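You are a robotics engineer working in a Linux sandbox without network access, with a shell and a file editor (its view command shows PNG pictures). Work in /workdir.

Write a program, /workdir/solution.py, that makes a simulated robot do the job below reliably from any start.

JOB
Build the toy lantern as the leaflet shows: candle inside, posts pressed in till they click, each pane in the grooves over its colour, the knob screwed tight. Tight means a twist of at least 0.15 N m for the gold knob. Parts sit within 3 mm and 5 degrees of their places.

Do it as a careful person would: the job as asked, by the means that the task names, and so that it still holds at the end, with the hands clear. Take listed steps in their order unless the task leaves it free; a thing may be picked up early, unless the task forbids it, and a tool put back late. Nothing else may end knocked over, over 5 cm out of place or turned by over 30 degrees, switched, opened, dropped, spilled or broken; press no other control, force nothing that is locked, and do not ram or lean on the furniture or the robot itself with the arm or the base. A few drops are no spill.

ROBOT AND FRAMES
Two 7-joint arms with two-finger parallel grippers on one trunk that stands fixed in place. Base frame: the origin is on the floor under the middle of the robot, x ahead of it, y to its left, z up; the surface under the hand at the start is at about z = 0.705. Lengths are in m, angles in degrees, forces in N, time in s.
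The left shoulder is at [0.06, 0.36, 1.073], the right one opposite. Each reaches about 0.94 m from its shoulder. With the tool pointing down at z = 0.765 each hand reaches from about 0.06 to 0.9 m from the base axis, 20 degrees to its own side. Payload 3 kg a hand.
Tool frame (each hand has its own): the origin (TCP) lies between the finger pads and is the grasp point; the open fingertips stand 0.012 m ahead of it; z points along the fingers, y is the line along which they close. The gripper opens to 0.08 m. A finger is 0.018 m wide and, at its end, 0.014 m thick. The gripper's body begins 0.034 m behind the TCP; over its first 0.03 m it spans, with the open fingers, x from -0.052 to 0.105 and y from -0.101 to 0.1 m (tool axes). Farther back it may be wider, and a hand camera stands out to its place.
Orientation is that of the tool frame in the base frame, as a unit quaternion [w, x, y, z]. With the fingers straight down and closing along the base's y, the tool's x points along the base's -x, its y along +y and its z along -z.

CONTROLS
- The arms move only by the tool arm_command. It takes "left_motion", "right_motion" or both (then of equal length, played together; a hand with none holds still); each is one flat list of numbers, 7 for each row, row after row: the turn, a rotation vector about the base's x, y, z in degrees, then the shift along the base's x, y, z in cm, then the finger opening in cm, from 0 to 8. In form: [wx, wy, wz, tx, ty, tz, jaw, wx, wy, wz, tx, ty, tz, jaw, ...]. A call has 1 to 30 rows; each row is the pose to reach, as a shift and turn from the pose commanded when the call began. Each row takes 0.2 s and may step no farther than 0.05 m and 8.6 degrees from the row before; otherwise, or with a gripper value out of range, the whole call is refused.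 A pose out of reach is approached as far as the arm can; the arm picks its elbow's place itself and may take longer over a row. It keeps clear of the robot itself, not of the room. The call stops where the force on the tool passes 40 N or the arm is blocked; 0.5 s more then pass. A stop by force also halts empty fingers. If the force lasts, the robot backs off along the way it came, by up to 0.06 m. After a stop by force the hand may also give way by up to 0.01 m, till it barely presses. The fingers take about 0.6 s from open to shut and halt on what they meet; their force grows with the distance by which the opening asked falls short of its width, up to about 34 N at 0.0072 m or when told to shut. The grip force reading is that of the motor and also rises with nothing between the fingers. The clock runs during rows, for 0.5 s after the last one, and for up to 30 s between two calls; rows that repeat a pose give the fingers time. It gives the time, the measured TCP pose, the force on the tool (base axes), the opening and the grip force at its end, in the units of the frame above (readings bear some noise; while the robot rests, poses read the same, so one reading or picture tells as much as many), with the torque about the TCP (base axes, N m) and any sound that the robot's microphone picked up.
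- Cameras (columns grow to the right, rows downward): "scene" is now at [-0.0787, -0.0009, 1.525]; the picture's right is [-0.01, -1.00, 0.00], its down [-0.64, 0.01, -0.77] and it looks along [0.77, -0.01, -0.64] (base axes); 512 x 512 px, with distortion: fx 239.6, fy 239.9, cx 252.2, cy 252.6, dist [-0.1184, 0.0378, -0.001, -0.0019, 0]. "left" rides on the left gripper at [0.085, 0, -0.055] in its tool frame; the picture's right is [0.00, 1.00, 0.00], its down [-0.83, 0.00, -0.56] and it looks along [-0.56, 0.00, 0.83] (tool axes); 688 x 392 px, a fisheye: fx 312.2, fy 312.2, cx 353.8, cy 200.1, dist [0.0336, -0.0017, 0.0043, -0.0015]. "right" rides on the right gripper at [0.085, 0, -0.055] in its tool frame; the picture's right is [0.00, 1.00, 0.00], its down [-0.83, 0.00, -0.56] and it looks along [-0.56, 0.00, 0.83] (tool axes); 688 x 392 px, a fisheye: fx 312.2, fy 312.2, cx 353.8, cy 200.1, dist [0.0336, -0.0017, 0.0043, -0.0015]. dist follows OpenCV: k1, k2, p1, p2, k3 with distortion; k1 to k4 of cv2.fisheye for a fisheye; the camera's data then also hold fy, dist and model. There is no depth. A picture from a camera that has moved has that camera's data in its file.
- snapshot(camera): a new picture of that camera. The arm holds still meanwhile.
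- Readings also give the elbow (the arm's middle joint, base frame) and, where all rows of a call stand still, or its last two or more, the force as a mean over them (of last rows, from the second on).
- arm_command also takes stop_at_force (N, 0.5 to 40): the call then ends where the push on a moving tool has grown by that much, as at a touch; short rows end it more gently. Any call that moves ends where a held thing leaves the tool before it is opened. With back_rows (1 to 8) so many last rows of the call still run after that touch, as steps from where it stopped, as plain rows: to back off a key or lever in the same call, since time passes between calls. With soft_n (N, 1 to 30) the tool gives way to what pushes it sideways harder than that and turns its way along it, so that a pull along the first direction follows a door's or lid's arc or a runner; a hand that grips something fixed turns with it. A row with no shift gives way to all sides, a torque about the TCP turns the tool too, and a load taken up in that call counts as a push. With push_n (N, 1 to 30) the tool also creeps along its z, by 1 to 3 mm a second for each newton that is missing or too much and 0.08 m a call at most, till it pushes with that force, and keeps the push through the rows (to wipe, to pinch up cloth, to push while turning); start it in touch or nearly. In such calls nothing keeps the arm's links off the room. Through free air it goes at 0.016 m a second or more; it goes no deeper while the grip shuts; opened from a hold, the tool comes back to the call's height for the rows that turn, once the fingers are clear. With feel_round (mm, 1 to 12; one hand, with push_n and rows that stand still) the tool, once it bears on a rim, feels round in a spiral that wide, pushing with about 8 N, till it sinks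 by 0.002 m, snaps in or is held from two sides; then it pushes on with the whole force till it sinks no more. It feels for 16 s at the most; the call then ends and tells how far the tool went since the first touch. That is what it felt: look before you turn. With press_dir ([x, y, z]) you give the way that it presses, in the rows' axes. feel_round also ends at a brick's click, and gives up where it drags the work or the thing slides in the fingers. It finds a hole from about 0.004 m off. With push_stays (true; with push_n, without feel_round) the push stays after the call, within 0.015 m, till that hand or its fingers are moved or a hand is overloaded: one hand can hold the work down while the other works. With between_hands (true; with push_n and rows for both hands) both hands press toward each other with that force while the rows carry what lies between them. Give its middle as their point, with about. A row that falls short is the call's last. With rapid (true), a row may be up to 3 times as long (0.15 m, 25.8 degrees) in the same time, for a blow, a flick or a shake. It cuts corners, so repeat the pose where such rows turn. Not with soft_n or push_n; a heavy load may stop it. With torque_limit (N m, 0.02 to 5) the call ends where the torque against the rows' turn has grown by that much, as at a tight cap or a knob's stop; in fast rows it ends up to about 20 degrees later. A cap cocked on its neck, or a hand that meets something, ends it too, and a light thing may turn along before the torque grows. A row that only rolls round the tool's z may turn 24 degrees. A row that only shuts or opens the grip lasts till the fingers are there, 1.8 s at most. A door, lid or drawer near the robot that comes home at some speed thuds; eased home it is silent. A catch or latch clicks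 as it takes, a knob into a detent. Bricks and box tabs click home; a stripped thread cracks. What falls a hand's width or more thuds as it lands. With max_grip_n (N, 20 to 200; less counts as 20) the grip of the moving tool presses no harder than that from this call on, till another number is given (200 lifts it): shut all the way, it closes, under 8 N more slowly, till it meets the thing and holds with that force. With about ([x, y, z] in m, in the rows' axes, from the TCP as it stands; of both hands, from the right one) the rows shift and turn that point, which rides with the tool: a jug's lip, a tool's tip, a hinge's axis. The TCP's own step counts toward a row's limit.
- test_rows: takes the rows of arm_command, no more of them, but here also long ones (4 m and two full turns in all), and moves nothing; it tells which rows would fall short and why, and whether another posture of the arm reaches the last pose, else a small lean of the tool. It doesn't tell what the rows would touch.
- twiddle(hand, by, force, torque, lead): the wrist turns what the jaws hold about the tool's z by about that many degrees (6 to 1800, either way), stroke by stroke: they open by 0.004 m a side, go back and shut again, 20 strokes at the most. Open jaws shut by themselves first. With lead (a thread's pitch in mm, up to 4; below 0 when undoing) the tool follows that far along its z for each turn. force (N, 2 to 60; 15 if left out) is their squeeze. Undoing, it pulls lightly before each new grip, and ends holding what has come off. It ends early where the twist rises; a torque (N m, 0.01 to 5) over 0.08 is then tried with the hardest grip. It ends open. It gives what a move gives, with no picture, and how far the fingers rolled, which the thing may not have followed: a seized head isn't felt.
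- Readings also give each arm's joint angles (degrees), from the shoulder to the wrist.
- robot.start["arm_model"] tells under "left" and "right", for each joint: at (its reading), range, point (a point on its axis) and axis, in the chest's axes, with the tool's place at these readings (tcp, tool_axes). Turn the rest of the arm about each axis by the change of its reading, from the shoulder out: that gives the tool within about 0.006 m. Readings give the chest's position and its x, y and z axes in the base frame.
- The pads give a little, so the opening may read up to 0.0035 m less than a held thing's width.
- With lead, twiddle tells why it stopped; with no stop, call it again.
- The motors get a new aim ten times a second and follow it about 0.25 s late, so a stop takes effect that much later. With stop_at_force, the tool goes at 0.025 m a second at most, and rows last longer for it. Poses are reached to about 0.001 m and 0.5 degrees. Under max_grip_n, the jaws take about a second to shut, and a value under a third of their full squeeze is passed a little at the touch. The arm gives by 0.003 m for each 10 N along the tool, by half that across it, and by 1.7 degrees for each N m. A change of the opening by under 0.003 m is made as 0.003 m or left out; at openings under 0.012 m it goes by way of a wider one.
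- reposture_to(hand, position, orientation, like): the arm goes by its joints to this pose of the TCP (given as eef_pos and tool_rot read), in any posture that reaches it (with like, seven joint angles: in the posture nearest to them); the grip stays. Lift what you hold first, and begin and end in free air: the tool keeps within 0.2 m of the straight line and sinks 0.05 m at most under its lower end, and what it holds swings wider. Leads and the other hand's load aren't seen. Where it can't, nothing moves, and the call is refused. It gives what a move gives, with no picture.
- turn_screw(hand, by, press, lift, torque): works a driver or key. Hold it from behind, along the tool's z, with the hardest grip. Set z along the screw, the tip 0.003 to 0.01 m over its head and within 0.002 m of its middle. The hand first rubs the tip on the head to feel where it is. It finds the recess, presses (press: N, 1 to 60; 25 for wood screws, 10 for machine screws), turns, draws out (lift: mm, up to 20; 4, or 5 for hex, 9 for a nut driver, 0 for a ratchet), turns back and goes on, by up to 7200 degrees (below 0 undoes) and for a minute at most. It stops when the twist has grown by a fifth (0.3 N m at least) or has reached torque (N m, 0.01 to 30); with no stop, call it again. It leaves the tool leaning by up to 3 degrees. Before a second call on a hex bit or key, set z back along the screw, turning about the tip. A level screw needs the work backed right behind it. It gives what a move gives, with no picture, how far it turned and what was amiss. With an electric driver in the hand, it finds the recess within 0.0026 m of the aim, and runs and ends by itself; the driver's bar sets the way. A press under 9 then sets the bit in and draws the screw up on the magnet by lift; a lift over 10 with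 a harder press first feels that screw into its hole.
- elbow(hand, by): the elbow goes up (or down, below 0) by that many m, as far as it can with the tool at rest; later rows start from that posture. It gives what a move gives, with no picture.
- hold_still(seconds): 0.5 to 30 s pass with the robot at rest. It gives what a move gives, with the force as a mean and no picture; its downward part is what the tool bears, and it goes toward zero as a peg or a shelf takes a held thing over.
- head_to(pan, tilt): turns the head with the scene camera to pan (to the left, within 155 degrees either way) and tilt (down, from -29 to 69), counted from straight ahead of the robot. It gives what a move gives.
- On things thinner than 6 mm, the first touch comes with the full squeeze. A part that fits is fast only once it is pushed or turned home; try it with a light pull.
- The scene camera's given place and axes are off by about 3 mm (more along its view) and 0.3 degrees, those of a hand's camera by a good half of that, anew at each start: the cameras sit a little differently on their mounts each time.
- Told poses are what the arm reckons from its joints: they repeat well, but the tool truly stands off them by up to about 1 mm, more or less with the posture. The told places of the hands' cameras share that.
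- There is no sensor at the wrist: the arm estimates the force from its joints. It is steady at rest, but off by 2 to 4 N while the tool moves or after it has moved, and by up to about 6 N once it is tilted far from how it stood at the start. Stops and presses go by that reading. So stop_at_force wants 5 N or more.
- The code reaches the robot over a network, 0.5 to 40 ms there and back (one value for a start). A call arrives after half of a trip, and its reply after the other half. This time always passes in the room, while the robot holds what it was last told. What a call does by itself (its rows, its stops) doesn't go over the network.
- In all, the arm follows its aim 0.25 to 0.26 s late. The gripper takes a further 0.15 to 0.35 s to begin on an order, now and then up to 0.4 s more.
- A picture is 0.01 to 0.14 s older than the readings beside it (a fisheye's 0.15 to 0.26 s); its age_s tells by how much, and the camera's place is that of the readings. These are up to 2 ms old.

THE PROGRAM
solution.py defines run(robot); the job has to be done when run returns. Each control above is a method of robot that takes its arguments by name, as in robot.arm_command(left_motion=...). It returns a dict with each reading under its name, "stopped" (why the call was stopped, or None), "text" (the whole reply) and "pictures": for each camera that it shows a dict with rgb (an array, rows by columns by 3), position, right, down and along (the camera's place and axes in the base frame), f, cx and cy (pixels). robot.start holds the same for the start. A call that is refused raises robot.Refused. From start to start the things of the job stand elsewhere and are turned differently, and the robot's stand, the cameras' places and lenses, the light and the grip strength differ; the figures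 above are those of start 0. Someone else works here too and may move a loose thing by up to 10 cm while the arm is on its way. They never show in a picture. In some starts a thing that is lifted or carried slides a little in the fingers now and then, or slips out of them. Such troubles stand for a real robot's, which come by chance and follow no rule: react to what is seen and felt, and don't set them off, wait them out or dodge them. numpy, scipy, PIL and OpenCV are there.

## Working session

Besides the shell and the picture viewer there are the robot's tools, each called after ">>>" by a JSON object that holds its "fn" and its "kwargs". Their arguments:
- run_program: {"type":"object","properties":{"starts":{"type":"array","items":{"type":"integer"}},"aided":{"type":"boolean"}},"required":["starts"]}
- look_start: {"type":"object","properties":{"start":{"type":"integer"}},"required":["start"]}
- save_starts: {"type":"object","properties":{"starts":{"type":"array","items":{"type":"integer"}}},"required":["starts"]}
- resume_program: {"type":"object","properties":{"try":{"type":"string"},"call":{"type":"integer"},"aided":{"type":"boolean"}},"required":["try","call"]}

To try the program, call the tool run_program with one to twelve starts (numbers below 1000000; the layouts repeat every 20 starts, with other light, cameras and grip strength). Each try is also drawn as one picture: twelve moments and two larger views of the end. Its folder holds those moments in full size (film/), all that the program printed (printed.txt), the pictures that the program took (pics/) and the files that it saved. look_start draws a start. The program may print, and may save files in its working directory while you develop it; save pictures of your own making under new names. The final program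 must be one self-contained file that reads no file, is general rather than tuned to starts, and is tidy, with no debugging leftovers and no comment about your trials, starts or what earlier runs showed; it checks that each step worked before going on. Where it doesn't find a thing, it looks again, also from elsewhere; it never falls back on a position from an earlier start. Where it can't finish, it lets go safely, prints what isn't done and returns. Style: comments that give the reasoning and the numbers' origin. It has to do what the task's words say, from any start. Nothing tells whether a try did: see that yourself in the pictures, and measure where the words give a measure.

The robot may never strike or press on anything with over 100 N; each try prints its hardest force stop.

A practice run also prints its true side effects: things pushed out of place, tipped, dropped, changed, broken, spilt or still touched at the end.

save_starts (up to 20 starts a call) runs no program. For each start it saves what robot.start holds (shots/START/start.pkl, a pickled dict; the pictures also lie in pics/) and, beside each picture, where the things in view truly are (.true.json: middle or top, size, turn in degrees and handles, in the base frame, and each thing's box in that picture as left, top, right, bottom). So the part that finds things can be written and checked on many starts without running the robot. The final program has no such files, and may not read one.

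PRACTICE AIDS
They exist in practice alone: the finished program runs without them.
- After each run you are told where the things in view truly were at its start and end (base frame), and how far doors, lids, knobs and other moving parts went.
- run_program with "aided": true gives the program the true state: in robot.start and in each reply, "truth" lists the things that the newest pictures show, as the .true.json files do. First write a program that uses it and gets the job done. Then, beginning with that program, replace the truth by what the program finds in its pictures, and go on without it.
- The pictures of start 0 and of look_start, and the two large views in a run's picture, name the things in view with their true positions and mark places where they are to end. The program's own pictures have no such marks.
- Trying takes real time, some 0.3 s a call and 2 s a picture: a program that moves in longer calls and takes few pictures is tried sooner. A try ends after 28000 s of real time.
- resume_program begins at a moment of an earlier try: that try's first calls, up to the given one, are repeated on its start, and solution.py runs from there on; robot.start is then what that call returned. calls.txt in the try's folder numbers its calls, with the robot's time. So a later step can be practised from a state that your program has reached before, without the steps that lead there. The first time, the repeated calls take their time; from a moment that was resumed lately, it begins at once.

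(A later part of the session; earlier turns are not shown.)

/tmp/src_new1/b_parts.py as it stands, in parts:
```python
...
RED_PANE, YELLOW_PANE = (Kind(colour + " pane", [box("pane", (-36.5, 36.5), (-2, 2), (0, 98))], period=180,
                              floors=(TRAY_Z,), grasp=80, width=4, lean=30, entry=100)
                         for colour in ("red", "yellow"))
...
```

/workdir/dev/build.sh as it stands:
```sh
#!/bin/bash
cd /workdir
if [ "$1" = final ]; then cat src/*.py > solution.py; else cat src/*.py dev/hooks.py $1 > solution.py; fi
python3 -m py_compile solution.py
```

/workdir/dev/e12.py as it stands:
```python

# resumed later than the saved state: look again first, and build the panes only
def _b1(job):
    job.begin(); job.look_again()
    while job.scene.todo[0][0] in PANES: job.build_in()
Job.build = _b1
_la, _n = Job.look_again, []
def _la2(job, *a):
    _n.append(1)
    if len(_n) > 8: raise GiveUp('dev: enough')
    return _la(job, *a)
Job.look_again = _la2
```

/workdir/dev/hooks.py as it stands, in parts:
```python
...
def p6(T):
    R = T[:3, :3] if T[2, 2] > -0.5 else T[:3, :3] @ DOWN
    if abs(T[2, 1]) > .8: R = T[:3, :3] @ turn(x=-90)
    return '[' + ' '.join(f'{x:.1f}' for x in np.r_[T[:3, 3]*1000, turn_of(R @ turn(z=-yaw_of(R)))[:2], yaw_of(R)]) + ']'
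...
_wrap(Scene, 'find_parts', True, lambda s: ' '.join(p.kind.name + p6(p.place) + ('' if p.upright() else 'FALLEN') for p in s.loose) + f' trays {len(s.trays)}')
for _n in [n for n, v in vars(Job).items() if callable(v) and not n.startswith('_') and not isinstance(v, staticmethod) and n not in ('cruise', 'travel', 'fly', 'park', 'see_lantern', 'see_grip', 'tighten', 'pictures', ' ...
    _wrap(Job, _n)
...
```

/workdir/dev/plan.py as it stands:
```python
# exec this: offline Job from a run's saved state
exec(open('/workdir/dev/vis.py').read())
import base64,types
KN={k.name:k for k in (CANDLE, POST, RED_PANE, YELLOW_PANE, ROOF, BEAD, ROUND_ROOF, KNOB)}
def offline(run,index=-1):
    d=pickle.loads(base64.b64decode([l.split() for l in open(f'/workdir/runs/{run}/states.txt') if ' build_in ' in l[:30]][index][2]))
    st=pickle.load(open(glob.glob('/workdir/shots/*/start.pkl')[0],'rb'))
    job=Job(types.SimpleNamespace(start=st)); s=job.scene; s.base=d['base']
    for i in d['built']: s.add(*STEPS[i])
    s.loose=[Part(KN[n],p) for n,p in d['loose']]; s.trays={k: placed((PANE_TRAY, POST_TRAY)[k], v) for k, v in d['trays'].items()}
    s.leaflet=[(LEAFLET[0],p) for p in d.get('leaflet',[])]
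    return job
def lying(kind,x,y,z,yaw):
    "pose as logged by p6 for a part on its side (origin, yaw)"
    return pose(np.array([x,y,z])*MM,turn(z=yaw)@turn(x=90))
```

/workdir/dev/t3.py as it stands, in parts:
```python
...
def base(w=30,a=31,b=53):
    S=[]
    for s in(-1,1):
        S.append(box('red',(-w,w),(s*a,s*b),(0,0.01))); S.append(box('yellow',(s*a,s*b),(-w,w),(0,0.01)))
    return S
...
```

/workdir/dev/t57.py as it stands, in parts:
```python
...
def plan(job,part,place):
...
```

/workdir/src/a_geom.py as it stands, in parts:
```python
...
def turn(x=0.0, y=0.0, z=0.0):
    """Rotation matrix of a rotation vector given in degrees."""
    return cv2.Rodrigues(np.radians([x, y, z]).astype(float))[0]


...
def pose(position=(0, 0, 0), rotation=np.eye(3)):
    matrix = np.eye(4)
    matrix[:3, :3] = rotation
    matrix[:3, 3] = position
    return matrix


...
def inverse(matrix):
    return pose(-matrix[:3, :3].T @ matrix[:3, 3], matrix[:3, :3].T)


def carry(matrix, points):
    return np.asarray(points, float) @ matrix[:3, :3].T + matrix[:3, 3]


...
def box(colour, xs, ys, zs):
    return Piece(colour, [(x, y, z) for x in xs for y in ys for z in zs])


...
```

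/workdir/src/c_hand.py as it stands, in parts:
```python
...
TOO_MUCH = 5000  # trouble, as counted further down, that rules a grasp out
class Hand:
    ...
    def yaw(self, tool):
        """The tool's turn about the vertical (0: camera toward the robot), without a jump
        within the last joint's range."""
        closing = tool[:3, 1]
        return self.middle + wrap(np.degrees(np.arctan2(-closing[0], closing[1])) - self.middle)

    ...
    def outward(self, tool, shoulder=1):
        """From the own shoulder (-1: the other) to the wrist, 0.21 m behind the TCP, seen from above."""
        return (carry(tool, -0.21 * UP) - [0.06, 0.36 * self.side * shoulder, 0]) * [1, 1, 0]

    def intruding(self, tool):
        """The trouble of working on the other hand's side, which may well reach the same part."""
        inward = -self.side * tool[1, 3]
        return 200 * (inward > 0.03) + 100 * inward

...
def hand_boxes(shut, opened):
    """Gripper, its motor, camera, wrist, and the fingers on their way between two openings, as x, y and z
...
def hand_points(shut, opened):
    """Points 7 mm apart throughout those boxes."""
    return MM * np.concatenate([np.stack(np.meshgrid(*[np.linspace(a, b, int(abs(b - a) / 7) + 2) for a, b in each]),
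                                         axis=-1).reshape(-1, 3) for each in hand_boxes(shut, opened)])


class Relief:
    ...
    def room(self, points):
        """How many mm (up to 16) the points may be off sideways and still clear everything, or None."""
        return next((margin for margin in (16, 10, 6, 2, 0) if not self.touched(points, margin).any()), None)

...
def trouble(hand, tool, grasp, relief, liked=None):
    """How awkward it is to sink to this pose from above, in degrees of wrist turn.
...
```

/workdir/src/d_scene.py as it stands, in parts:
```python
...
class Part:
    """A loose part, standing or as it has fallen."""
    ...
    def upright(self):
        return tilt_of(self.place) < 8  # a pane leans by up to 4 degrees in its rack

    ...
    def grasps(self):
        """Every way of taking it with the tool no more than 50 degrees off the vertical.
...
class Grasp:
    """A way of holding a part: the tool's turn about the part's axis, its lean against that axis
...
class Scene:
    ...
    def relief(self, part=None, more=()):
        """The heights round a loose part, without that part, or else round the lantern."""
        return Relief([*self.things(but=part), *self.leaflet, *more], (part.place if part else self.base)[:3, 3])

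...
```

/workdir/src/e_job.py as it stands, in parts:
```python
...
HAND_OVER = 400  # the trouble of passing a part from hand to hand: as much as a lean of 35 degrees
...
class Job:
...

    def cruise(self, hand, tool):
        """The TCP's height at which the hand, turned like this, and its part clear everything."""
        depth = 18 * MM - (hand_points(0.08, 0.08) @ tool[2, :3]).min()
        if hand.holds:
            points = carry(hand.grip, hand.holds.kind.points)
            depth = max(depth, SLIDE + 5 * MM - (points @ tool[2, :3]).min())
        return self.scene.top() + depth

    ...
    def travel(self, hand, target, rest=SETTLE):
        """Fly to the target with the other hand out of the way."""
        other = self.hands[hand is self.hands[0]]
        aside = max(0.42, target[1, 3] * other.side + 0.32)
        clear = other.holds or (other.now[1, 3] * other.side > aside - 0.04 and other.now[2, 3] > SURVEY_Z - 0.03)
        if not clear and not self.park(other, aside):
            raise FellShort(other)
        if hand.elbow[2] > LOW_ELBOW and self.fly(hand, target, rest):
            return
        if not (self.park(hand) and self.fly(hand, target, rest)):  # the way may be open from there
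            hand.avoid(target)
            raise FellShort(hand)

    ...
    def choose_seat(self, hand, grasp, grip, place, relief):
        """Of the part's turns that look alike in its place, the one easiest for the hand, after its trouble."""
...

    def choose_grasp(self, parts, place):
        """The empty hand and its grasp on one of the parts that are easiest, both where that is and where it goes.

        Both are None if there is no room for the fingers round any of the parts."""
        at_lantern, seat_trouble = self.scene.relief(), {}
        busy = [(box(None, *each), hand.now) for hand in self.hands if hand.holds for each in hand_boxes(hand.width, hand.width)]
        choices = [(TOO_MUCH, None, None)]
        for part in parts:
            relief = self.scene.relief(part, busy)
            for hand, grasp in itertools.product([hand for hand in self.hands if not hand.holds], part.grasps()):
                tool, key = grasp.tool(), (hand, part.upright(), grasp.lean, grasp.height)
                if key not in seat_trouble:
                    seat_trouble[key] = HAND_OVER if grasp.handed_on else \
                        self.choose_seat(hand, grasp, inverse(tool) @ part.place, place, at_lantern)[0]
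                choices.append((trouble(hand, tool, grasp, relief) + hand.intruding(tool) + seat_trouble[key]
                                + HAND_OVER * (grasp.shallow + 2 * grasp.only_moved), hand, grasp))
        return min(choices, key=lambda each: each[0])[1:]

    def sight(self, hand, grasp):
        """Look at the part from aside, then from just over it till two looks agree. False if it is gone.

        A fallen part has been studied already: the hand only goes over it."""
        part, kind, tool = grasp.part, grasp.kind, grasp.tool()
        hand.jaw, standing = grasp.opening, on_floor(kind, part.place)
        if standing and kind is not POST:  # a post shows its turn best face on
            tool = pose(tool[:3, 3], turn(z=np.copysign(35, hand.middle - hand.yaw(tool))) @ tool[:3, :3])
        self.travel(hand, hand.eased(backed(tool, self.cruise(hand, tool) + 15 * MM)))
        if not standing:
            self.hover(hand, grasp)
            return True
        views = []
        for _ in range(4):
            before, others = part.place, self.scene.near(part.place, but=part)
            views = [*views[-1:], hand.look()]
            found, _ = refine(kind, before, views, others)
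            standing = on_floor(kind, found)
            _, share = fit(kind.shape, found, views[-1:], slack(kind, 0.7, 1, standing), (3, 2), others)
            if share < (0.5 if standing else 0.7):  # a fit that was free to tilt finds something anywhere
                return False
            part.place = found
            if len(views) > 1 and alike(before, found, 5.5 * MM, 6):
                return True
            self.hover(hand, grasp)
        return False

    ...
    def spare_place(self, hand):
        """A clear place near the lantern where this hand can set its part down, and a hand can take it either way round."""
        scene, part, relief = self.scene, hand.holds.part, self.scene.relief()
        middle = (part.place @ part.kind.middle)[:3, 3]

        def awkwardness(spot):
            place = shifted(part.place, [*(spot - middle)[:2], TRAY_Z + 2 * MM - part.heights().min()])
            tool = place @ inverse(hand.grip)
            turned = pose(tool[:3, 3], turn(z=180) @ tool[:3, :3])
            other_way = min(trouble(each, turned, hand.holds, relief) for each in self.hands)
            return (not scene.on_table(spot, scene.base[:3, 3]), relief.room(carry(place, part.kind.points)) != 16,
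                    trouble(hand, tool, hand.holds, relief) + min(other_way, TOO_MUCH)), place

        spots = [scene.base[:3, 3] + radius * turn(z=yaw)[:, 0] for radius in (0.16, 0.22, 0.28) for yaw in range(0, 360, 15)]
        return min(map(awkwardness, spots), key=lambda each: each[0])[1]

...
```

>>> {"fn": "resume_program", "kwargs": {"try": "058_start579", "call": 219, "aided": true}}

```text
start 579: the program ran to its end; ended at 1209 s after 497 calls; force stops 0; side effects: none; picture: runs/059_start579/film.png
truly, at the start (base frame, m): lantern base middle [0.716, -0.075, 0.72], turned 7.0 degrees; toy candle middle [0.588, -0.059, 0.729], turned 53.0 degrees; red picture pane middle [0.733, -0.251, 0.759], turned -91.0 degrees; yellow picture pane middle [0.673, -0.25, 0.759], turned -91.0 degrees; yellow picture pane middle [0.553, -0.248, 0.759], turned -91.0 degrees; red picture pane middle [0.613, -0.249, 0.759], turned -91.0 degrees; square lantern roof middle [0.584, -0.39, 0.758], turned -91.0 degrees; green lantern bead middle [0.625, 0.319, 0.718], turned -31.0 degrees; round lantern roof middle [0.72, -0.385, 0.724], turned -91.0 degrees; lantern post middle [0.705, 0.33, 0.774], turned -90.0 degrees; lantern post middle [0.705, 0.27, 0.774], turned -90.0 degrees; lantern post middle [0.705, 0.21, 0.774], turned -90.0 degrees; lantern post middle [0.705, 0.15, 0.774], turned -90.0 degrees; gold knob middle [0.528, 0.176, 0.721], turned 91.0 degrees; tray of lantern panes middle [0.641, -0.329, 0.716], turned -91.0 degrees; tray of lantern posts middle [0.645, 0.24, 0.715], turned -90.0 degrees
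truly, at the end (base frame, m): lantern base middle [0.716, -0.077, 0.72], turned 6.0 degrees; red picture pane middle [0.712, -0.035, 0.778], turned -174.0 degrees; yellow picture pane middle [0.675, -0.082, 0.778], turned -83.0 degrees; yellow picture pane middle [0.758, -0.072, 0.778], turned -84.0 degrees; red picture pane middle [0.562, -0.036, 0.707], turned -24.0 degrees; square lantern roof middle [0.583, -0.391, 0.758], turned -91.0 degrees; green lantern bead middle [0.625, 0.319, 0.718], turned -30.0 degrees; round lantern roof middle [0.72, -0.385, 0.724], turned -91.0 degrees; lantern post middle [0.679, -0.123, 0.777], turned 7.0 degrees; lantern post middle [0.753, -0.03, 0.777], turned 6.0 degrees; lantern post middle [0.669, -0.04, 0.777], turned -84.0 degrees; lantern post middle [0.762, -0.114, 0.777], turned -83.0 degrees; gold knob middle [0.528, 0.176, 0.721], turned 91.0 degrees; tray of lantern panes middle [0.641, -0.329, 0.716], turned -91.0 degrees; tray of lantern posts middle [0.645, 0.24, 0.715], turned -90.0 degrees
truly, parts that move: left birch drawer slides from 0 (shut) to 304 (open) mm: 0 at the start, 0 to 0 on the way, 0 at the end; top grey drawer slides from 0 (shut) to 296 (open) mm: 0 at the start, 0 to 0 on the way, 0 at the end; middle birch drawer slides from 0 (shut) to 304 (open) mm: 0 at the start, 0 to 0 on the way, 0 at the end
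The red pane is set down again.
Looking for the red pane again.
The red pane is set down again.
Looking for the red pane again.
The red pane is set down again.
Looking for the red pane again.
The red pane is set down again.
Looking for the red pane again.
The red pane is set down again.
Looking for the red pane again.
The red pane is set down again.
Looking for the red pane again.
The red pane is set down again.
Looking for the red pane again.
The red pane is set down again.
Looking for the red pane again.
Not finished: dev: enough. Not built in: red pane, square roof, bead, round roof, knob.
```

```bash
cd /workdir; awk '/> build_in/{n++} {a[n]=a[n] "\n" $0} END{print a[n]}' runs/059_start579/log.txt | grep -v -E '^    c[0-9]+ t[0-9]+ [lr] \[[0-9.]+ [-0-9.]+ 10[12][0-9]' | cut -c1-200 | sed 's/ E 1[0-9][0-9] J.*//' | head -90
```

```text
> build_in red pane 
> fetch red pane 
> sight right red pane
    c88 t458 r [584.8 -286.6 886.9 -13.5 1.9 66.2] F 2.3 0.6 -2.6 Tz -0.27 w 79.9    G 0.1
    c90 t459 r [578.8 -322.0 886.6 -13.9 1.4 66.1] F 0.8 0.8 -1.3 Tz -0.03 w 79.9    G 0.1
    c91 t462 r [578.0 -322.0 817.2 -13.9 1.9 66.1] F 1.2 1.9 -0.1 Tz -0.07 w 79.9    G 0.0
    c92 t465 r [578.7 -322.4 767.6 -14.0 1.5 66.0] F -0.7 0.7 -1.7 Tz 0.03 w 79.9    G 0.1
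< sight True 
> grip right red pane
    c93 t466 r [578.8 -322.8 762.8 -13.9 1.9 66.2] F -0.5 0.0 -3.0 Tz 0.04 w 79.9    G 0.0
    c94 t468 r [580.0 -323.1 734.6 -14.0 1.9 66.1] F -0.7 -0.8 -0.8 Tz -0.03 w 79.9 row 8 (right hand): TOUCH   G 0.0
    c95 t470 r [580.1 -323.1 734.7 -13.9 1.9 66.2] F -0.5 -0.7 -1.0 Tz -0.04 w 71.6    G 32.1
< grip True 
> lift right 
    c96 t471 r [579.9 -322.9 758.4 -13.9 1.9 66.1] F 0.5 -0.6 -3.4 Tz -0.13 w 71.6   T[-4, 0, 8] tilt 77 G 32.1
> hand_on right 
    c98 t475 r [567.1 -186.8 967.7 29.7 -4.9 85.6] F 0.9 -2.1 -0.8 Tz -0.12 w 71.6   T[-4, 0, 8] tilt 120 G 31.9
    c99 t478 r [550.1 -0.5 967.0 -29.6 -97.0 -143.5] F 4.3 -3.8 -1.0 Tz 0.38 w 71.6   T[-4, 0, 8] tilt 179 G 31.7
> put_back right
    c101 t482 r [514.7 -15.9 967.0 12.9 -5.4 78.7] F 2.2 -1.4 -1.0 Tz -0.11 w 71.6   T[-4, 0, 8] tilt 104 G 32.2
    c102 t485 r [502.7 -22.2 787.9 -14.0 1.8 65.7] F 1.5 -0.1 -2.2 Tz -0.22 w 71.6   T[-5, 0, 8] tilt 77 G 32.4
    c103 t488 r [502.3 -21.4 735.3 -14.2 1.8 65.7] F 1.9 -1.0 -1.7 Tz -0.08 w 71.6   T[-4, 0, 8] tilt 77 G 32.1
> let_go right
    c104 t489 r [502.3 -21.4 735.5 -14.1 1.7 66.1] F 1.8 -1.0 -1.2 Tz -0.06 w 76.7    G 0.0
    c105 t490 r [502.3 -21.4 735.5 -14.1 1.7 66.1] F 1.8 -0.9 -1.3 Tz -0.06 w 79.9    G 0.1
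    c106 t492 r [502.7 -21.3 775.7 -14.1 1.7 66.1] F -0.9 -0.8 -3.2 Tz 0.01 w 79.9    G 0.0
> survey 
> find_lantern 
< find_lantern True [716.4 -77.5 728.3 0.0 0.0 6.5]
> find_parts 
< find_parts True red pane[484.1 -66.5 707.0 -0.0 0.0 156.0]FALLEN square roof[583.9 -391.7 709.8 0.0 0.0 -0.9] bead[625.6 318.8 709.7 0.0 0.0 0.0] round roof[720.3 -385.8 709.5 0.0 0.0 0.0] knob[528.
> study red pane
    c132 t547 r [503.3 -21.7 881.9 -0.1 -0.1 80.3] F 0.8 -0.9 -3.1 Tz 0.03 w 79.9    G 0.0
    c135 t550 r [504.2 -22.1 881.3 0.1 0.0 20.0] F 2.4 -0.8 -0.7 Tz -0.18 w 79.9    G 0.1
    c138 t553 r [503.8 -21.7 881.0 0.1 -0.0 -39.9] F 0.3 -1.3 -1.8 Tz -0.15 w 79.9    G 0.2
   refine red pane [31, 32, 33] [484.3 -66.3 707.0 -0.0 0.0 155.9] d [-0.1 0.0 0.2 0.0 -0.1 0.0] 0.98
< study True 
> sight right red pane
    c141 t557 r [489.8 -51.1 881.9 0.1 -0.4 65.5] F 0.4 -0.1 -1.2 Tz -0.31 w 79.9    G 0.0
    c143 t558 r [491.0 -51.2 881.8 -0.4 0.2 66.0] F 0.3 -0.2 -0.8 Tz -0.33 w 79.9    G 0.0
    c144 t562 r [491.0 -52.0 799.1 0.0 0.2 66.0] F 1.0 -0.2 -0.6 Tz -0.07 w 79.9    G 0.1
    c145 t566 r [490.9 -52.0 735.7 0.0 0.2 66.0] F 1.5 1.4 -0.7 Tz -0.13 w 79.9    G 0.1
< sight True 
> grip right red pane
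    c146 t567 r [490.5 -51.6 730.9 0.1 -0.4 66.0] F 1.6 0.7 -0.8 Tz -0.05 w 79.9    G 0.0
    c147 t569 r [491.1 -51.2 717.1 -0.1 -0.3 65.9] F 2.0 0.0 -1.8 Tz -0.07 w 79.9 row 5 (right hand): TOUCH   G 0.0
    c148 t570 r [491.5 -51.7 717.4 -0.1 -0.3 65.9] F 1.0 0.1 -2.0 Tz -0.08 w 71.6    G 32.1
< grip True 
> lift right 
    c149 t572 r [491.2 -51.8 741.1 -0.1 -0.3 65.9] F 0.0 0.9 -1.2 Tz -0.08 w 71.6   T[-33, 0, 10] tilt 90 G 32.3
> hand_on right 
    c151 t575 r [516.0 -30.4 967.7 36.6 -3.9 84.0] F 1.0 -2.2 -1.7 Tz 0.08 w 71.6   T[-33, -1, 11] tilt 127 G 32.5
    c152 t578 r [549.2 -0.4 966.8 -59.0 -72.5 171.7] F 2.3 -2.9 1.1 Tz 0.31 w 71.6   T[-32, 0, 10] tilt 179 G 31.8
> put_back right
    c154 t581 r [549.2 -50.4 967.4 20.9 -5.4 76.9] F -0.1 -0.4 -0.8 Tz 0.03 w 71.6   T[-33, 0, 10] tilt 112 G 32.1
    c155 t584 r [547.8 -65.8 775.3 0.2 0.1 65.5] F 0.4 -1.4 -1.8 Tz -0.08 w 71.6   T[-33, -1, 10] tilt 90 G 31.9
    c156 t587 r [548.8 -65.8 721.9 0.1 0.2 66.0] F 1.4 -0.8 -0.9 Tz 0.08 w 71.6   T[-33, 0, 10] tilt 90 G 32.2
> let_go right
    c157 t588 r [548.9 -65.8 722.4 0.1 0.2 66.0] F 1.4 -0.9 -0.7 Tz 0.06 w 76.7    G 0.2
    c158 t589 r [548.9 -65.7 722.4 0.1 0.2 66.0] F 1.3 -1.0 -0.7 Tz 0.06 w 79.6    G 0.0
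    c159 t592 r [548.8 -65.5 762.6 0.1 0.2 66.0] F 0.6 -0.5 -2.6 Tz -0.07 w 79.6    G 0.1
> survey 
> find_lantern 
< find_lantern True [716.3 -77.4 728.6 0.0 0.0 6.5]
> find_parts 
< find_parts True red pane[542.5 -80.7 707.0 -0.0 0.0 155.4]FALLEN square roof[584.0 -391.6 709.7 0.0 0.0 -1.0] bead[625.6 318.4 709.9 0.0 0.0 0.0] round roof[721.6 -387.5 705.6 0.0 0.0 0.0] knob[528.
> study red pane
    c189 t651 r [562.7 -35.4 881.6 0.1 -0.2 79.9] F 0.7 -1.5 -1.0 Tz -0.01 w 79.6    G 0.1
    c192 t654 r [562.8 -36.5 882.3 0.1 -0.3 20.1] F 0.3 -0.1 -2.8 Tz -0.07 w 79.6    G 0.1
    c195 t656 r [562.9 -36.4 881.9 0.3 0.0 -40.2] F 1.2 0.5 -1.2 Tz 0.07 w 79.6    G 0.1
   refine red pane [42, 43, 44] [542.7 -80.7 707.0 -0.0 0.0 155.4] d [-0.1 0.0 0.0 0.0 -0.0 0.0] 0.99
< study True 
> sight right red pane
    c198 t661 r [549.0 -66.2 881.4 -0.2 -0.4 65.3] F 2.3 1.4 -1.3 Tz -0.07 w 79.6    G 0.0
    c200 t661 r [549.2 -66.2 881.4 -0.1 0.1 65.4] F 1.9 1.0 -1.7 Tz -0.02 w 79.6    G 0.1
    c201 t665 r [549.1 -65.3 798.6 -0.1 0.2 65.4] F 2.2 0.1 -0.7 Tz -0.16 w 79.6    G 0.0
    c202 t669 r [548.9 -66.7 735.8 -0.1 0.1 65.4] F 1.5 0.7 -1.1 Tz 0.18 w 79.6    G 0.0
< sight True 
> grip right red pane
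    c203 t670 r [549.8 -66.3 731.0 0.3 -0.2 65.3] F 0.4 1.0 0.1 Tz 0.01 w 79.6    G 0.0
    c204 t672 r [549.2 -66.3 717.4 0.2 -0.0 65.3] F 1.2 -1.5 1.4 Tz 0.08 w 79.6 row 5 (right hand): TOUCH   G 0.0
    c205 t673 r [549.0 -66.4 717.3 0.2 -0.0 65.5] F 1.4 -1.2 0.5 Tz 0.06 w 71.6    G 31.9
< grip True 
> lift right 
    c206 t674 r [548.9 -66.0 741.2 0.2 -0.0 65.3] F 3.4 -0.3 -1.7 Tz -0.11 w 71.6   T[-33, 1, 10] tilt 90 G 32.1
> hand_on right 
    c208 t678 r [550.1 -39.5 968.0 37.2 -4.3 83.6] F 0.2 -2.5 -0.7 Tz 0.15 w 71.6   T[-33, 1, 10] tilt 127 G 31.4
    c209 t681 r [550.1 -0.2 967.6 32.1 -118.3 -79.9] F 2.1 -1.7 0.0 Tz 0.61 w 71.6   T[-33, 0, 11] tilt 179 G 32.5
> put_back right
```

```bash
cd /workdir; cat > dev/t62.py <<'EOF'
exec(open('/workdir/dev/plan.py').read())
job=offline('059_start579'); s=job.scene
s.loose=[p for p in s.loose if p.kind is not RED_PANE]
place=[p for k,p in s.todo if k is RED_PANE][0]; print(p6(s.base@place))
part=Part(RED_PANE,pose([.55,0,.93],turn(z=-20)))
for h in job.hands:
    for g in part.grasps():
        t=g.tool(); c,se=job.choose_seat(h,g,inverse(t)@part.place,place,s.relief())
        tool=s.base@se@g.on_part
        print(h.name,round(h.yaw(t)),g.lean,round(c) if c<1e9 else None,round(h.yaw(tool)),np.linalg.norm(h.outward(tool)).round(3),s.relief().room(carry(tool,hand_points(g.width,g.opening))))
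EOF
python3 dev/t62.py
```

```text
[ 721.09 -118.79  728.06   -0.      0.06    6.48]
left -20 -30 None 6 0.742 None
left -200 -30 None -174 0.897 None
left -20 -15 None 6 0.777 None
left -200 -15 None -174 0.857 None
left -20 0 6319 6 0.816 16
left -200 0 6319 6 0.816 16
left -20 15 None 6 0.857 None
left -200 15 None -174 0.777 None
left -20 30 None 6 0.897 None
left -200 30 None -174 0.742 None
right -20 -30 None 6 0.602 None
right 160 -30 None 186 0.806 None
right -20 -15 None 6 0.651 None
right 160 -15 None 186 0.757 None
right -20 0 19 6 0.704 16
right 160 0 19 6 0.704 16
right -20 15 None 6 0.757 None
right 160 15 None 186 0.651 None
right -20 30 None 6 0.806 None
right 160 30 None 186 0.602 None
```

```bash
cd /workdir; python3 - <<'EOF'
p='src/e_job.py'; s=open(p).read()
old=s[s.index("    def choose_grasp(self, parts, place):"):s.index("    def sight(self, hand, grasp):")]
new='''    def choose_grasp(self, parts, place):
        """The empty hand and its grasp on one of the parts that are easiest, both where that is and where it goes.

        Both are None if there is no room for the fingers round any of the parts."""
        at_lantern, at_seat = self.scene.relief(), {}
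        busy = [(box(None, *each), hand.now) for hand in self.hands if hand.holds for each in hand_boxes(hand.width, hand.width)]

        def seat_trouble(hand, grasp):
            if grasp.handed_on:  # where the other hand can't get to the seat, this one can still bring the part nearer
                from_above = Grasp(Part(grasp.kind, pose()), 0, 0, grasp.kind.grasp)
                return HAND_OVER + min(seat_trouble(self.other(hand), from_above), 3 * HAND_OVER)
            return self.choose_seat(hand, grasp, inverse(grasp.tool()) @ grasp.part.place, place, at_lantern)[0]

        choices = [(TOO_MUCH, None, None)]
        for part in parts:
            relief = self.scene.relief(part, busy)
            for hand, grasp in itertools.product([hand for hand in self.hands if not hand.holds], part.grasps()):
                tool, key = grasp.tool(), (hand, part.upright(), grasp.lean, grasp.height)
                if key not in at_seat:
                    at_seat[key] = seat_trouble(hand, grasp)
                choices.append((trouble(hand, tool, grasp, relief) + hand.intruding(tool) + at_seat[key]
                                + HAND_OVER * (grasp.shallow + 2 * grasp.only_moved), hand, grasp))
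        return min(choices, key=lambda each: each[0])[1:]

'''
s=s.replace(old,new)
s=s.replace('''    def cruise(self, hand, tool):''','''    def other(self, hand):
        return self.hands[hand is self.hands[0]]

    def cruise(self, hand, tool):''')
s=s.replace("        other = self.hands[hand is self.hands[0]]\n","        other = self.other(hand)\n")
s=s.replace('''and a hand can take it either way round."""''','''and both can take it the other way round."""''')
s=s.replace('''            other_way = min(trouble(each, turned, hand.holds, relief) for each in self.hands)
''','''            other_way = sum(min(trouble(each, turned, hand.holds, relief), TOO_MUCH) for each in self.hands)
''').replace("+ min(other_way, TOO_MUCH)), place","+ other_way), place")
open(p,'w').write(s)
p='dev/hooks.py'; s=open(p).read()
s=s.replace("n not in ('cruise',","n not in ('other', 'cruise',")
open(p,'w').write(s)
EOF
grep -n "^def pose" -A6 src/a_geom.py; awk 'length>130{print FILENAME": "FNR": "length}' src/*.py; python3 dev/t61.py; python3 dev/t58.py; cat >> dev/t62.py <<'EOF'
for pl in ((484.3,-66.3,155.9),(542.7,-80.7,155.4)):
    part=Part(RED_PANE,lying(RED_PANE,pl[0],pl[1],707,pl[2])); h,g=job.choose_grasp([part],place); print(h.name,g.lean,g.height,g.shallow,h.yaw(g.tool()))
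EOF
python3 dev/t62.py | tail -2
```

```text
30:def pose(position=(0, 0, 0), rotation=np.eye(3)):
31-    matrix = np.eye(4)
32-    matrix[:3, :3] = rotation
33-    matrix[:3, 3] = position
34-    return matrix
35-
36-
middle [ 0.58251471 -0.32170003  0.72483968] heights 0.7089392320056948 0.7407401253837497
0 [(1, None)] 0.6
middle [ 0.58251471 -0.32170003  0.72483968] heights 0.7089392320056948 0.7407401253837497
  grasp -90 44 True 2 [6982, 1773]
  grasp 90 54 True 0 [11695, 5193]
1 [(1, (-90, 44, True, False))] 0.1
551a [633.   3. 714.] [(1, None), ('left', 240, 0, 0, [633.0, 3.0, 734.0]), (43, None), (91, (-90, 44, True, False)), [29.0, 8.0]] 10.1
551b [659.   8. 714.] [(1, None), ('left', 300, 0, 0, [659.0, 8.0, 734.0]), (54, None), (83, None), [-30.0, 0.0]] 10.2
551c [605.  12. 714.] [(1, None), ('left', 270, 20, 0.025, [584.0, 30.0, 737.0]), (8, None), (26, (-90, 26, False, False)), [-120.0, 0.0]] 3.2
554a [635. -21. 714.] [(1, None), ('right', 60, 0, 0.025, [658.0, -30.0, 735.0]), (27, None), (93, None), [-18.0, 10.0]] 9.4
554c [622. -19. 714.] [(1, None), ('left', 240, 0, 0.025, [645.0, -28.0, 735.0]), (6, None), (67, None), [-20.0, 5.0]] 5.9
557 [ 694. -115.  722.] [(1, None), ('right', 120, -35, 0, [694.0, -115.0, 743.0]), (22, None), [-18.0, -11.0]] 2.3
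556 [414.  11. 716.] [(1, None)] 0.7
559 [ 631. -167.  721.] [(1, None), ('right', 180, 50, 0, [628.0, -167.0, 748.0]), (100, (0, 14, False, False)), [-59.0, 59.0]] 31.3
left 90 0.082 False -114.10000000000002
left -90 0.016 False 65.39999999999998
```

```bash
cd /workdir; python3 dev/resume.py 058_start579 205 dev/e12.py
```

```text
[('46', 'build_in'), ('72', 'build_in'), ('98', 'build_in'), ('125', 'build_in'), ('153', 'build_in'), ('177', 'build_in'), ('205', 'build_in')]
```

>>> {"fn": "resume_program", "kwargs": {"try": "058_start579", "call": 219, "aided": true}}

```text
start 579: the program ran to its end; ended at 639 s after 193 calls; force stops 0; side effects: none; picture: runs/060_start579/film.png
truly, at the start (base frame, m): lantern base middle [0.716, -0.075, 0.72], turned 7.0 degrees; toy candle middle [0.588, -0.059, 0.729], turned 53.0 degrees; red picture pane middle [0.733, -0.251, 0.759], turned -91.0 degrees; yellow picture pane middle [0.673, -0.25, 0.759], turned -91.0 degrees; yellow picture pane middle [0.553, -0.248, 0.759], turned -91.0 degrees; red picture pane middle [0.613, -0.249, 0.759], turned -91.0 degrees; square lantern roof middle [0.584, -0.39, 0.758], turned -91.0 degrees; green lantern bead middle [0.625, 0.319, 0.718], turned -31.0 degrees; round lantern roof middle [0.72, -0.385, 0.724], turned -91.0 degrees; lantern post middle [0.705, 0.33, 0.774], turned -90.0 degrees; lantern post middle [0.705, 0.27, 0.774], turned -90.0 degrees; lantern post middle [0.705, 0.21, 0.774], turned -90.0 degrees; lantern post middle [0.705, 0.15, 0.774], turned -90.0 degrees; gold knob middle [0.528, 0.176, 0.721], turned 91.0 degrees; tray of lantern panes middle [0.641, -0.329, 0.716], turned -91.0 degrees; tray of lantern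 posts middle [0.645, 0.24, 0.715], turned -90.0 degrees
truly, at the end (base frame, m): lantern base middle [0.716, -0.077, 0.72], turned 6.0 degrees; red picture pane middle [0.712, -0.035, 0.778], turned -174.0 degrees; yellow picture pane middle [0.674, -0.082, 0.778], turned -84.0 degrees; yellow picture pane middle [0.758, -0.073, 0.778], turned -84.0 degrees; red picture pane middle [0.72, -0.118, 0.778], turned 6.0 degrees; square lantern roof middle [0.584, -0.391, 0.758], turned -91.0 degrees; green lantern bead middle [0.625, 0.319, 0.718], turned -30.0 degrees; round lantern roof middle [0.721, -0.386, 0.724], turned -91.0 degrees; lantern post middle [0.679, -0.123, 0.777], turned 7.0 degrees; lantern post middle [0.753, -0.03, 0.777], turned 6.0 degrees; lantern post middle [0.669, -0.04, 0.777], turned -84.0 degrees; lantern post middle [0.762, -0.114, 0.777], turned -84.0 degrees; gold knob middle [0.528, 0.176, 0.721], turned 91.0 degrees; tray of lantern panes middle [0.642, -0.329, 0.716], turned -91.0 degrees; tray of lantern posts middle [0.645, 0.24, 0.715], turned -90.0 degrees
truly, parts that move: middle birch drawer slides from 0 (shut) to 304 (open) mm: 0 at the start, 0 to 0 on the way, 0 at the end; left birch drawer slides from 0 (shut) to 304 (open) mm: 0 at the start, 0 to 0 on the way, 0 at the end
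The red pane is set down again.
Looking for the red pane again.
The lantern is built and its knob is tight.
```

```bash
cd /workdir; rm -rf old/src_060; cp -r src old/src_060; sed -i "s/^CHANCE = .*/CHANCE = {'candle': .2, 'post': .2, 'red pane': .35, 'yellow pane': .35, 'square roof': .25, 'bead': .25, 'round roof': .25, 'knob': .3}/" dev/e10.py; dev/build.sh dev/e10.py
```

```text
(no output)
```

>>> {"fn": "run_program", "kwargs": {"starts": [580,581,582,583,584,585,586,587,588,589,590,591], "aided": true}}

```text
start 580: the program ran to its end; ended at 1367 s after 898 calls; force stops 0; side effects: none; picture: runs/061_start580/film.png
truly, at the start (base frame, m): lantern base middle [0.659, 0.052, 0.72], turned 100.0 degrees; toy candle middle [0.543, 0.009, 0.729], turned -113.0 degrees; red picture pane middle [0.682, -0.16, 0.759], turned -90.0 degrees; yellow picture pane middle [0.622, -0.16, 0.759], turned -90.0 degrees; yellow picture pane middle [0.502, -0.16, 0.759], turned -90.0 degrees; red picture pane middle [0.562, -0.16, 0.759], turned -90.0 degrees; square lantern roof middle [0.534, -0.302, 0.758], turned -90.0 degrees; green lantern bead middle [0.579, 0.422, 0.718], turned 60.0 degrees; round lantern roof middle [0.655, -0.268, 0.724], turned 95.0 degrees; lantern post middle [0.65, 0.389, 0.774], turned -94.0 degrees; lantern post middle [0.646, 0.33, 0.774], turned -94.0 degrees; lantern post middle [0.642, 0.27, 0.774], turned -94.0 degrees; lantern post middle [0.637, 0.21, 0.774], turned -94.0 degrees; gold knob middle [0.508, 0.363, 0.721], turned 74.0 degrees; tray of lantern posts middle [0.584, 0.304, 0.715], turned -94.0 degrees; tray of lantern panes middle [0.59, -0.24, 0.716], turned -90.0 degrees
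truly, at the end (base frame, m): lantern base middle [0.657, 0.054, 0.72], turned 102.0 degrees; yellow picture pane middle [0.665, 0.014, 0.778], turned -168.0 degrees; red picture pane middle [0.616, 0.046, 0.778], turned -78.0 degrees; square lantern roof middle [0.657, 0.054, 0.878], turned -78.0 degrees; green lantern bead middle [0.657, 0.054, 0.879], turned 132.0 degrees; round lantern roof middle [0.657, 0.054, 0.901], turned 90.0 degrees; lantern post middle [0.607, 0.087, 0.777], turned 12.0 degrees; lantern post middle [0.624, 0.005, 0.777], turned 12.0 degrees; lantern post middle [0.706, 0.022, 0.777], turned 12.0 degrees; gold knob middle [0.657, 0.054, 0.926], turned 92.0 degrees; tray of lantern posts middle [0.583, 0.31, 0.715], turned -93.0 degrees; tray of lantern panes middle [0.589, -0.24, 0.716], turned -90.0 degrees; glockenspiel mallet middle [0.712, -0.52, 0.713], turned -90.0 degrees
truly, parts that move: left birch drawer slides from 0 (shut) to 304 (open) mm: 0 at the start, 0 to 0 on the way, 0 at the end; middle birch drawer slides from 0 (shut) to 304 (open) mm: 0 at the start, 0 to 0 on the way, 0 at the end; top grey drawer slides from 0 (shut) to 296 (open) mm: 0 at the start, 0 to 0 on the way, 0 at the end
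The candle slipped out of the fingers.
The candle is not seen in its place: looking for it.
The post slipped out of the fingers.
The post is not seen in its place: looking for it.
The post slipped out of the fingers.
The post is not seen in its place: looking for it.
The post is set down again.
Looking for the post again.
The yellow pane slipped out of the fingers.
The yellow pane is not seen in its place: looking for it.
The round roof slipped out of the fingers.
The round roof is not seen in its place: looking for it.
Looking for the round roof again.
The knob slipped out of the fingers.
The knob is not seen in its place: looking for it.
The lantern is built and its knob is tight.

start 581: the program ran to its end; ended at 2495 s after 1470 calls; force stops 0; side effects: lantern pane4 on the floor; picture: runs/061_start581/film.png
truly, at the start (base frame, m): lantern base middle [0.699, -0.13, 0.72], turned -23.0 degrees; toy candle middle [0.508, -0.056, 0.729], turned 108.0 degrees; red picture pane middle [0.732, -0.36, 0.759], turned -90.0 degrees; yellow picture pane middle [0.672, -0.36, 0.759], turned -90.0 degrees; yellow picture pane middle [0.552, -0.36, 0.759], turned -90.0 degrees; red picture pane middle [0.612, -0.36, 0.759], turned -90.0 degrees; square lantern roof middle [0.584, -0.502, 0.758], turned -90.0 degrees; green lantern bead middle [0.535, -0.122, 0.713], turned -80.0 degrees; round lantern roof middle [0.715, -0.469, 0.724], turned -134.0 degrees; lantern post middle [0.705, 0.23, 0.774], turned -90.0 degrees; lantern post middle [0.705, 0.17, 0.774], turned -90.0 degrees; lantern post middle [0.705, 0.11, 0.774], turned -90.0 degrees; lantern post middle [0.705, 0.05, 0.774], turned -90.0 degrees; gold knob middle [0.614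, 0.065, 0.721], turned -3.0 degrees; tray of lantern panes middle [0.64, -0.44, 0.716], turned -90.0 degrees
truly, at the end (base frame, m): lantern base middle [0.7, -0.13, 0.72], turned -23.0 degrees; toy candle middle [0.701, -0.13, 0.753], turned 85.0 degrees; red picture pane middle [0.717, -0.091, 0.778], turned 157.0 degrees; yellow picture pane middle [0.625, -0.209, 0.72], turned 170.0 degrees; yellow picture pane middle [0.739, -0.147, 0.778], turned -113.0 degrees; red picture pane middle [0.169, 0.448, 0.002], turned -101.0 degrees; square lantern roof middle [0.59, -0.472, 0.758], turned -91.0 degrees; green lantern bead middle [0.535, -0.122, 0.713], turned -80.0 degrees; round lantern roof middle [0.716, -0.469, 0.724], turned -135.0 degrees; lantern post middle [0.755, -0.108, 0.777], turned -113.0 degrees; lantern post middle [0.723, -0.185, 0.777], turned -113.0 degrees; lantern post middle [0.678, -0.075, 0.777], turned -113.0 degrees; lantern post middle [0.645, -0.152, 0.777], turned -112.0 degrees; gold knob middle [0.613, 0.066, 0.721], turned -3.0 degrees; tray of lantern panes middle [0.641, -0.44, 0.716], turned -90.0 degrees
truly, parts that move: left birch drawer slides from 0 (shut) to 304 (open) mm: 0 at the start, 0 to 0 on the way, 0 at the end; top grey drawer slides from 0 (shut) to 296 (open) mm: 0 at the start, 0 to 0 on the way, 0 at the end; middle birch drawer slides from 0 (shut) to 304 (open) mm: 0 at the start, 0 to 0 on the way, 0 at the end
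The post slipped out of the fingers.
The post is not seen in its place: looking for it.
There is no room to grip the post: it is drawn clear.
Looking for the post again.
There is no room to grip the post: it is drawn clear.
Looking for the post again.
The post is set down again.
Looking for the post again.
The red pane slipped out of the fingers.
The red pane is not seen in its place: looking for it.
Looking for the red pane again.
Looking for the red pane again.
There is no room to grip the red pane: it is drawn clear.
Looking for the red pane again.
Looking for the red pane again.
Looking for the red pane again.
The red pane slipped out of the fingers.
The red pane is not seen in its place: looking for it.
Looking for the red pane again.
The red pane is set down again.
Looking for the red pane again.
Looking for the red pane again.
Looking for the red pane again.
The red pane slipped out of the fingers.
The red pane is not seen in its place: looking for it.
Looking for the red pane again.
Looking for the red pane again.
Looking for the red pane again.
Looking for the red pane again.
Looking for the red pane again.
Looking for the red pane again.
Looking for the red pane again.
Looking for the red pane again.
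Looking for the red pane again.
Looking for the red pane again.
Looking for the red pane again.
Looking for the red pane again.
Not finished: no red pane could be found and picked up. Not built in: red pane, yellow pane, square roof, bead, round roof, knob.

start 582: the program ran to its end; ended at 1789 s after 1067 calls; force stops 0; side effects: none; picture: runs/061_start582/film.png
truly, at the start (base frame, m): lantern base middle [0.573, -0.07, 0.72], turned 92.0 degrees; toy candle middle [0.449, -0.178, 0.729], turned 127.0 degrees; red picture pane middle [0.634, -0.308, 0.759], turned -91.0 degrees; yellow picture pane middle [0.574, -0.306, 0.759], turned -91.0 degrees; yellow picture pane middle [0.454, -0.304, 0.759], turned -91.0 degrees; red picture pane middle [0.514, -0.305, 0.759], turned -91.0 degrees; square lantern roof middle [0.484, -0.447, 0.758], turned -91.0 degrees; green lantern bead middle [0.379, 0.085, 0.713], turned -78.0 degrees; round lantern roof middle [0.623, -0.474, 0.724], turned 40.0 degrees; lantern post middle [0.61, 0.262, 0.774], turned -86.0 degrees; lantern post middle [0.613, 0.202, 0.774], turned -86.0 degrees; lantern post middle [0.617, 0.142, 0.774], turned -86.0 degrees; lantern post middle [0.621, 0.082, 0.774], turned -86.0 degrees; gold knob middle [0.539, 0.251, 0.721], turned -130.0 degrees; tray of lantern panes middle [0.541, -0.386, 0.716], turned -91.0 degrees; tray of lantern posts middle [0.555, 0.168, 0.715], turned -86.0 degrees
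truly, at the end (base frame, m): lantern base middle [0.577, -0.076, 0.72], turned 89.0 degrees; yellow picture pane middle [0.576, -0.118, 0.778], turned 178.0 degrees; red picture pane middle [0.535, -0.075, 0.778], turned -92.0 degrees; square lantern roof middle [0.577, -0.076, 0.878], turned -91.0 degrees; round lantern roof middle [0.576, -0.076, 0.901], turned 47.0 degrees; lantern post middle [0.618, -0.119, 0.777], turned -1.0 degrees; lantern post middle [0.536, -0.033, 0.777], turned -2.0 degrees; lantern post middle [0.534, -0.117, 0.777], turned -91.0 degrees; gold knob middle [0.577, -0.076, 0.926], turned -81.0 degrees; tray of lantern panes middle [0.542, -0.386, 0.716], turned -91.0 degrees; tray of lantern posts middle [0.55, 0.163, 0.715], turned -88.0 degrees; blue cylinder block middle [0.761, -0.392, 0.724], turned -73.0 degrees; green hexagon block middle [0.758, -0.499, 0.724], turned -39.0 degrees; yellow triangle block middle [0.785, -0.443, 0.724], turned -56.0 degrees; blue stacking ring middle [0.735, -0.27, 0.714], turned -90.0 degrees; middle birch drawer middle [0.531, -0.478, 0.591], slid to 0.0 (shut 0.0, open 0.304)
truly, parts that move: left birch drawer slides from 0 (shut) to 304 (open) mm: 0 at the start, 0 to 0 on the way, 0 at the end; top grey drawer slides from 0 (shut) to 296 (open) mm: 0 at the start, 0 to 0 on the way, 0 at the end; middle birch drawer slides from 0 (shut) to 304 (open) mm: 0 at the start, 0 to 0 on the way, 0 at the end
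The candle slipped out of the fingers.
The candle is not seen in its place: looking for it.
There is no room to grip the candle: it is drawn clear.
Looking for the candle again.
There is no room to grip the candle: it is drawn clear.
Looking for the candle again.
The red pane slipped out of the fingers.
The red pane is not seen in its place: looking for it.
The red pane slipped out of the fingers.
The red pane is not seen in its place: looking for it.
The red pane is set down again.
Looking for the red pane again.
There is no room to grip the red pane: it is drawn clear.
Looking for the red pane again.
There is no room to grip the red pane: it is drawn clear.
Looking for the red pane again.
There is no room to grip the red pane: it is drawn clear.
Looking for the red pane again.
There is no room to grip the red pane: it is drawn clear.
Looking for the red pane again.
The lantern is built and its knob is tight.

start 583: the program ran to its end; ended at 810 s after 553 calls; force stops 0; side effects: none; picture: runs/061_start583/film.png
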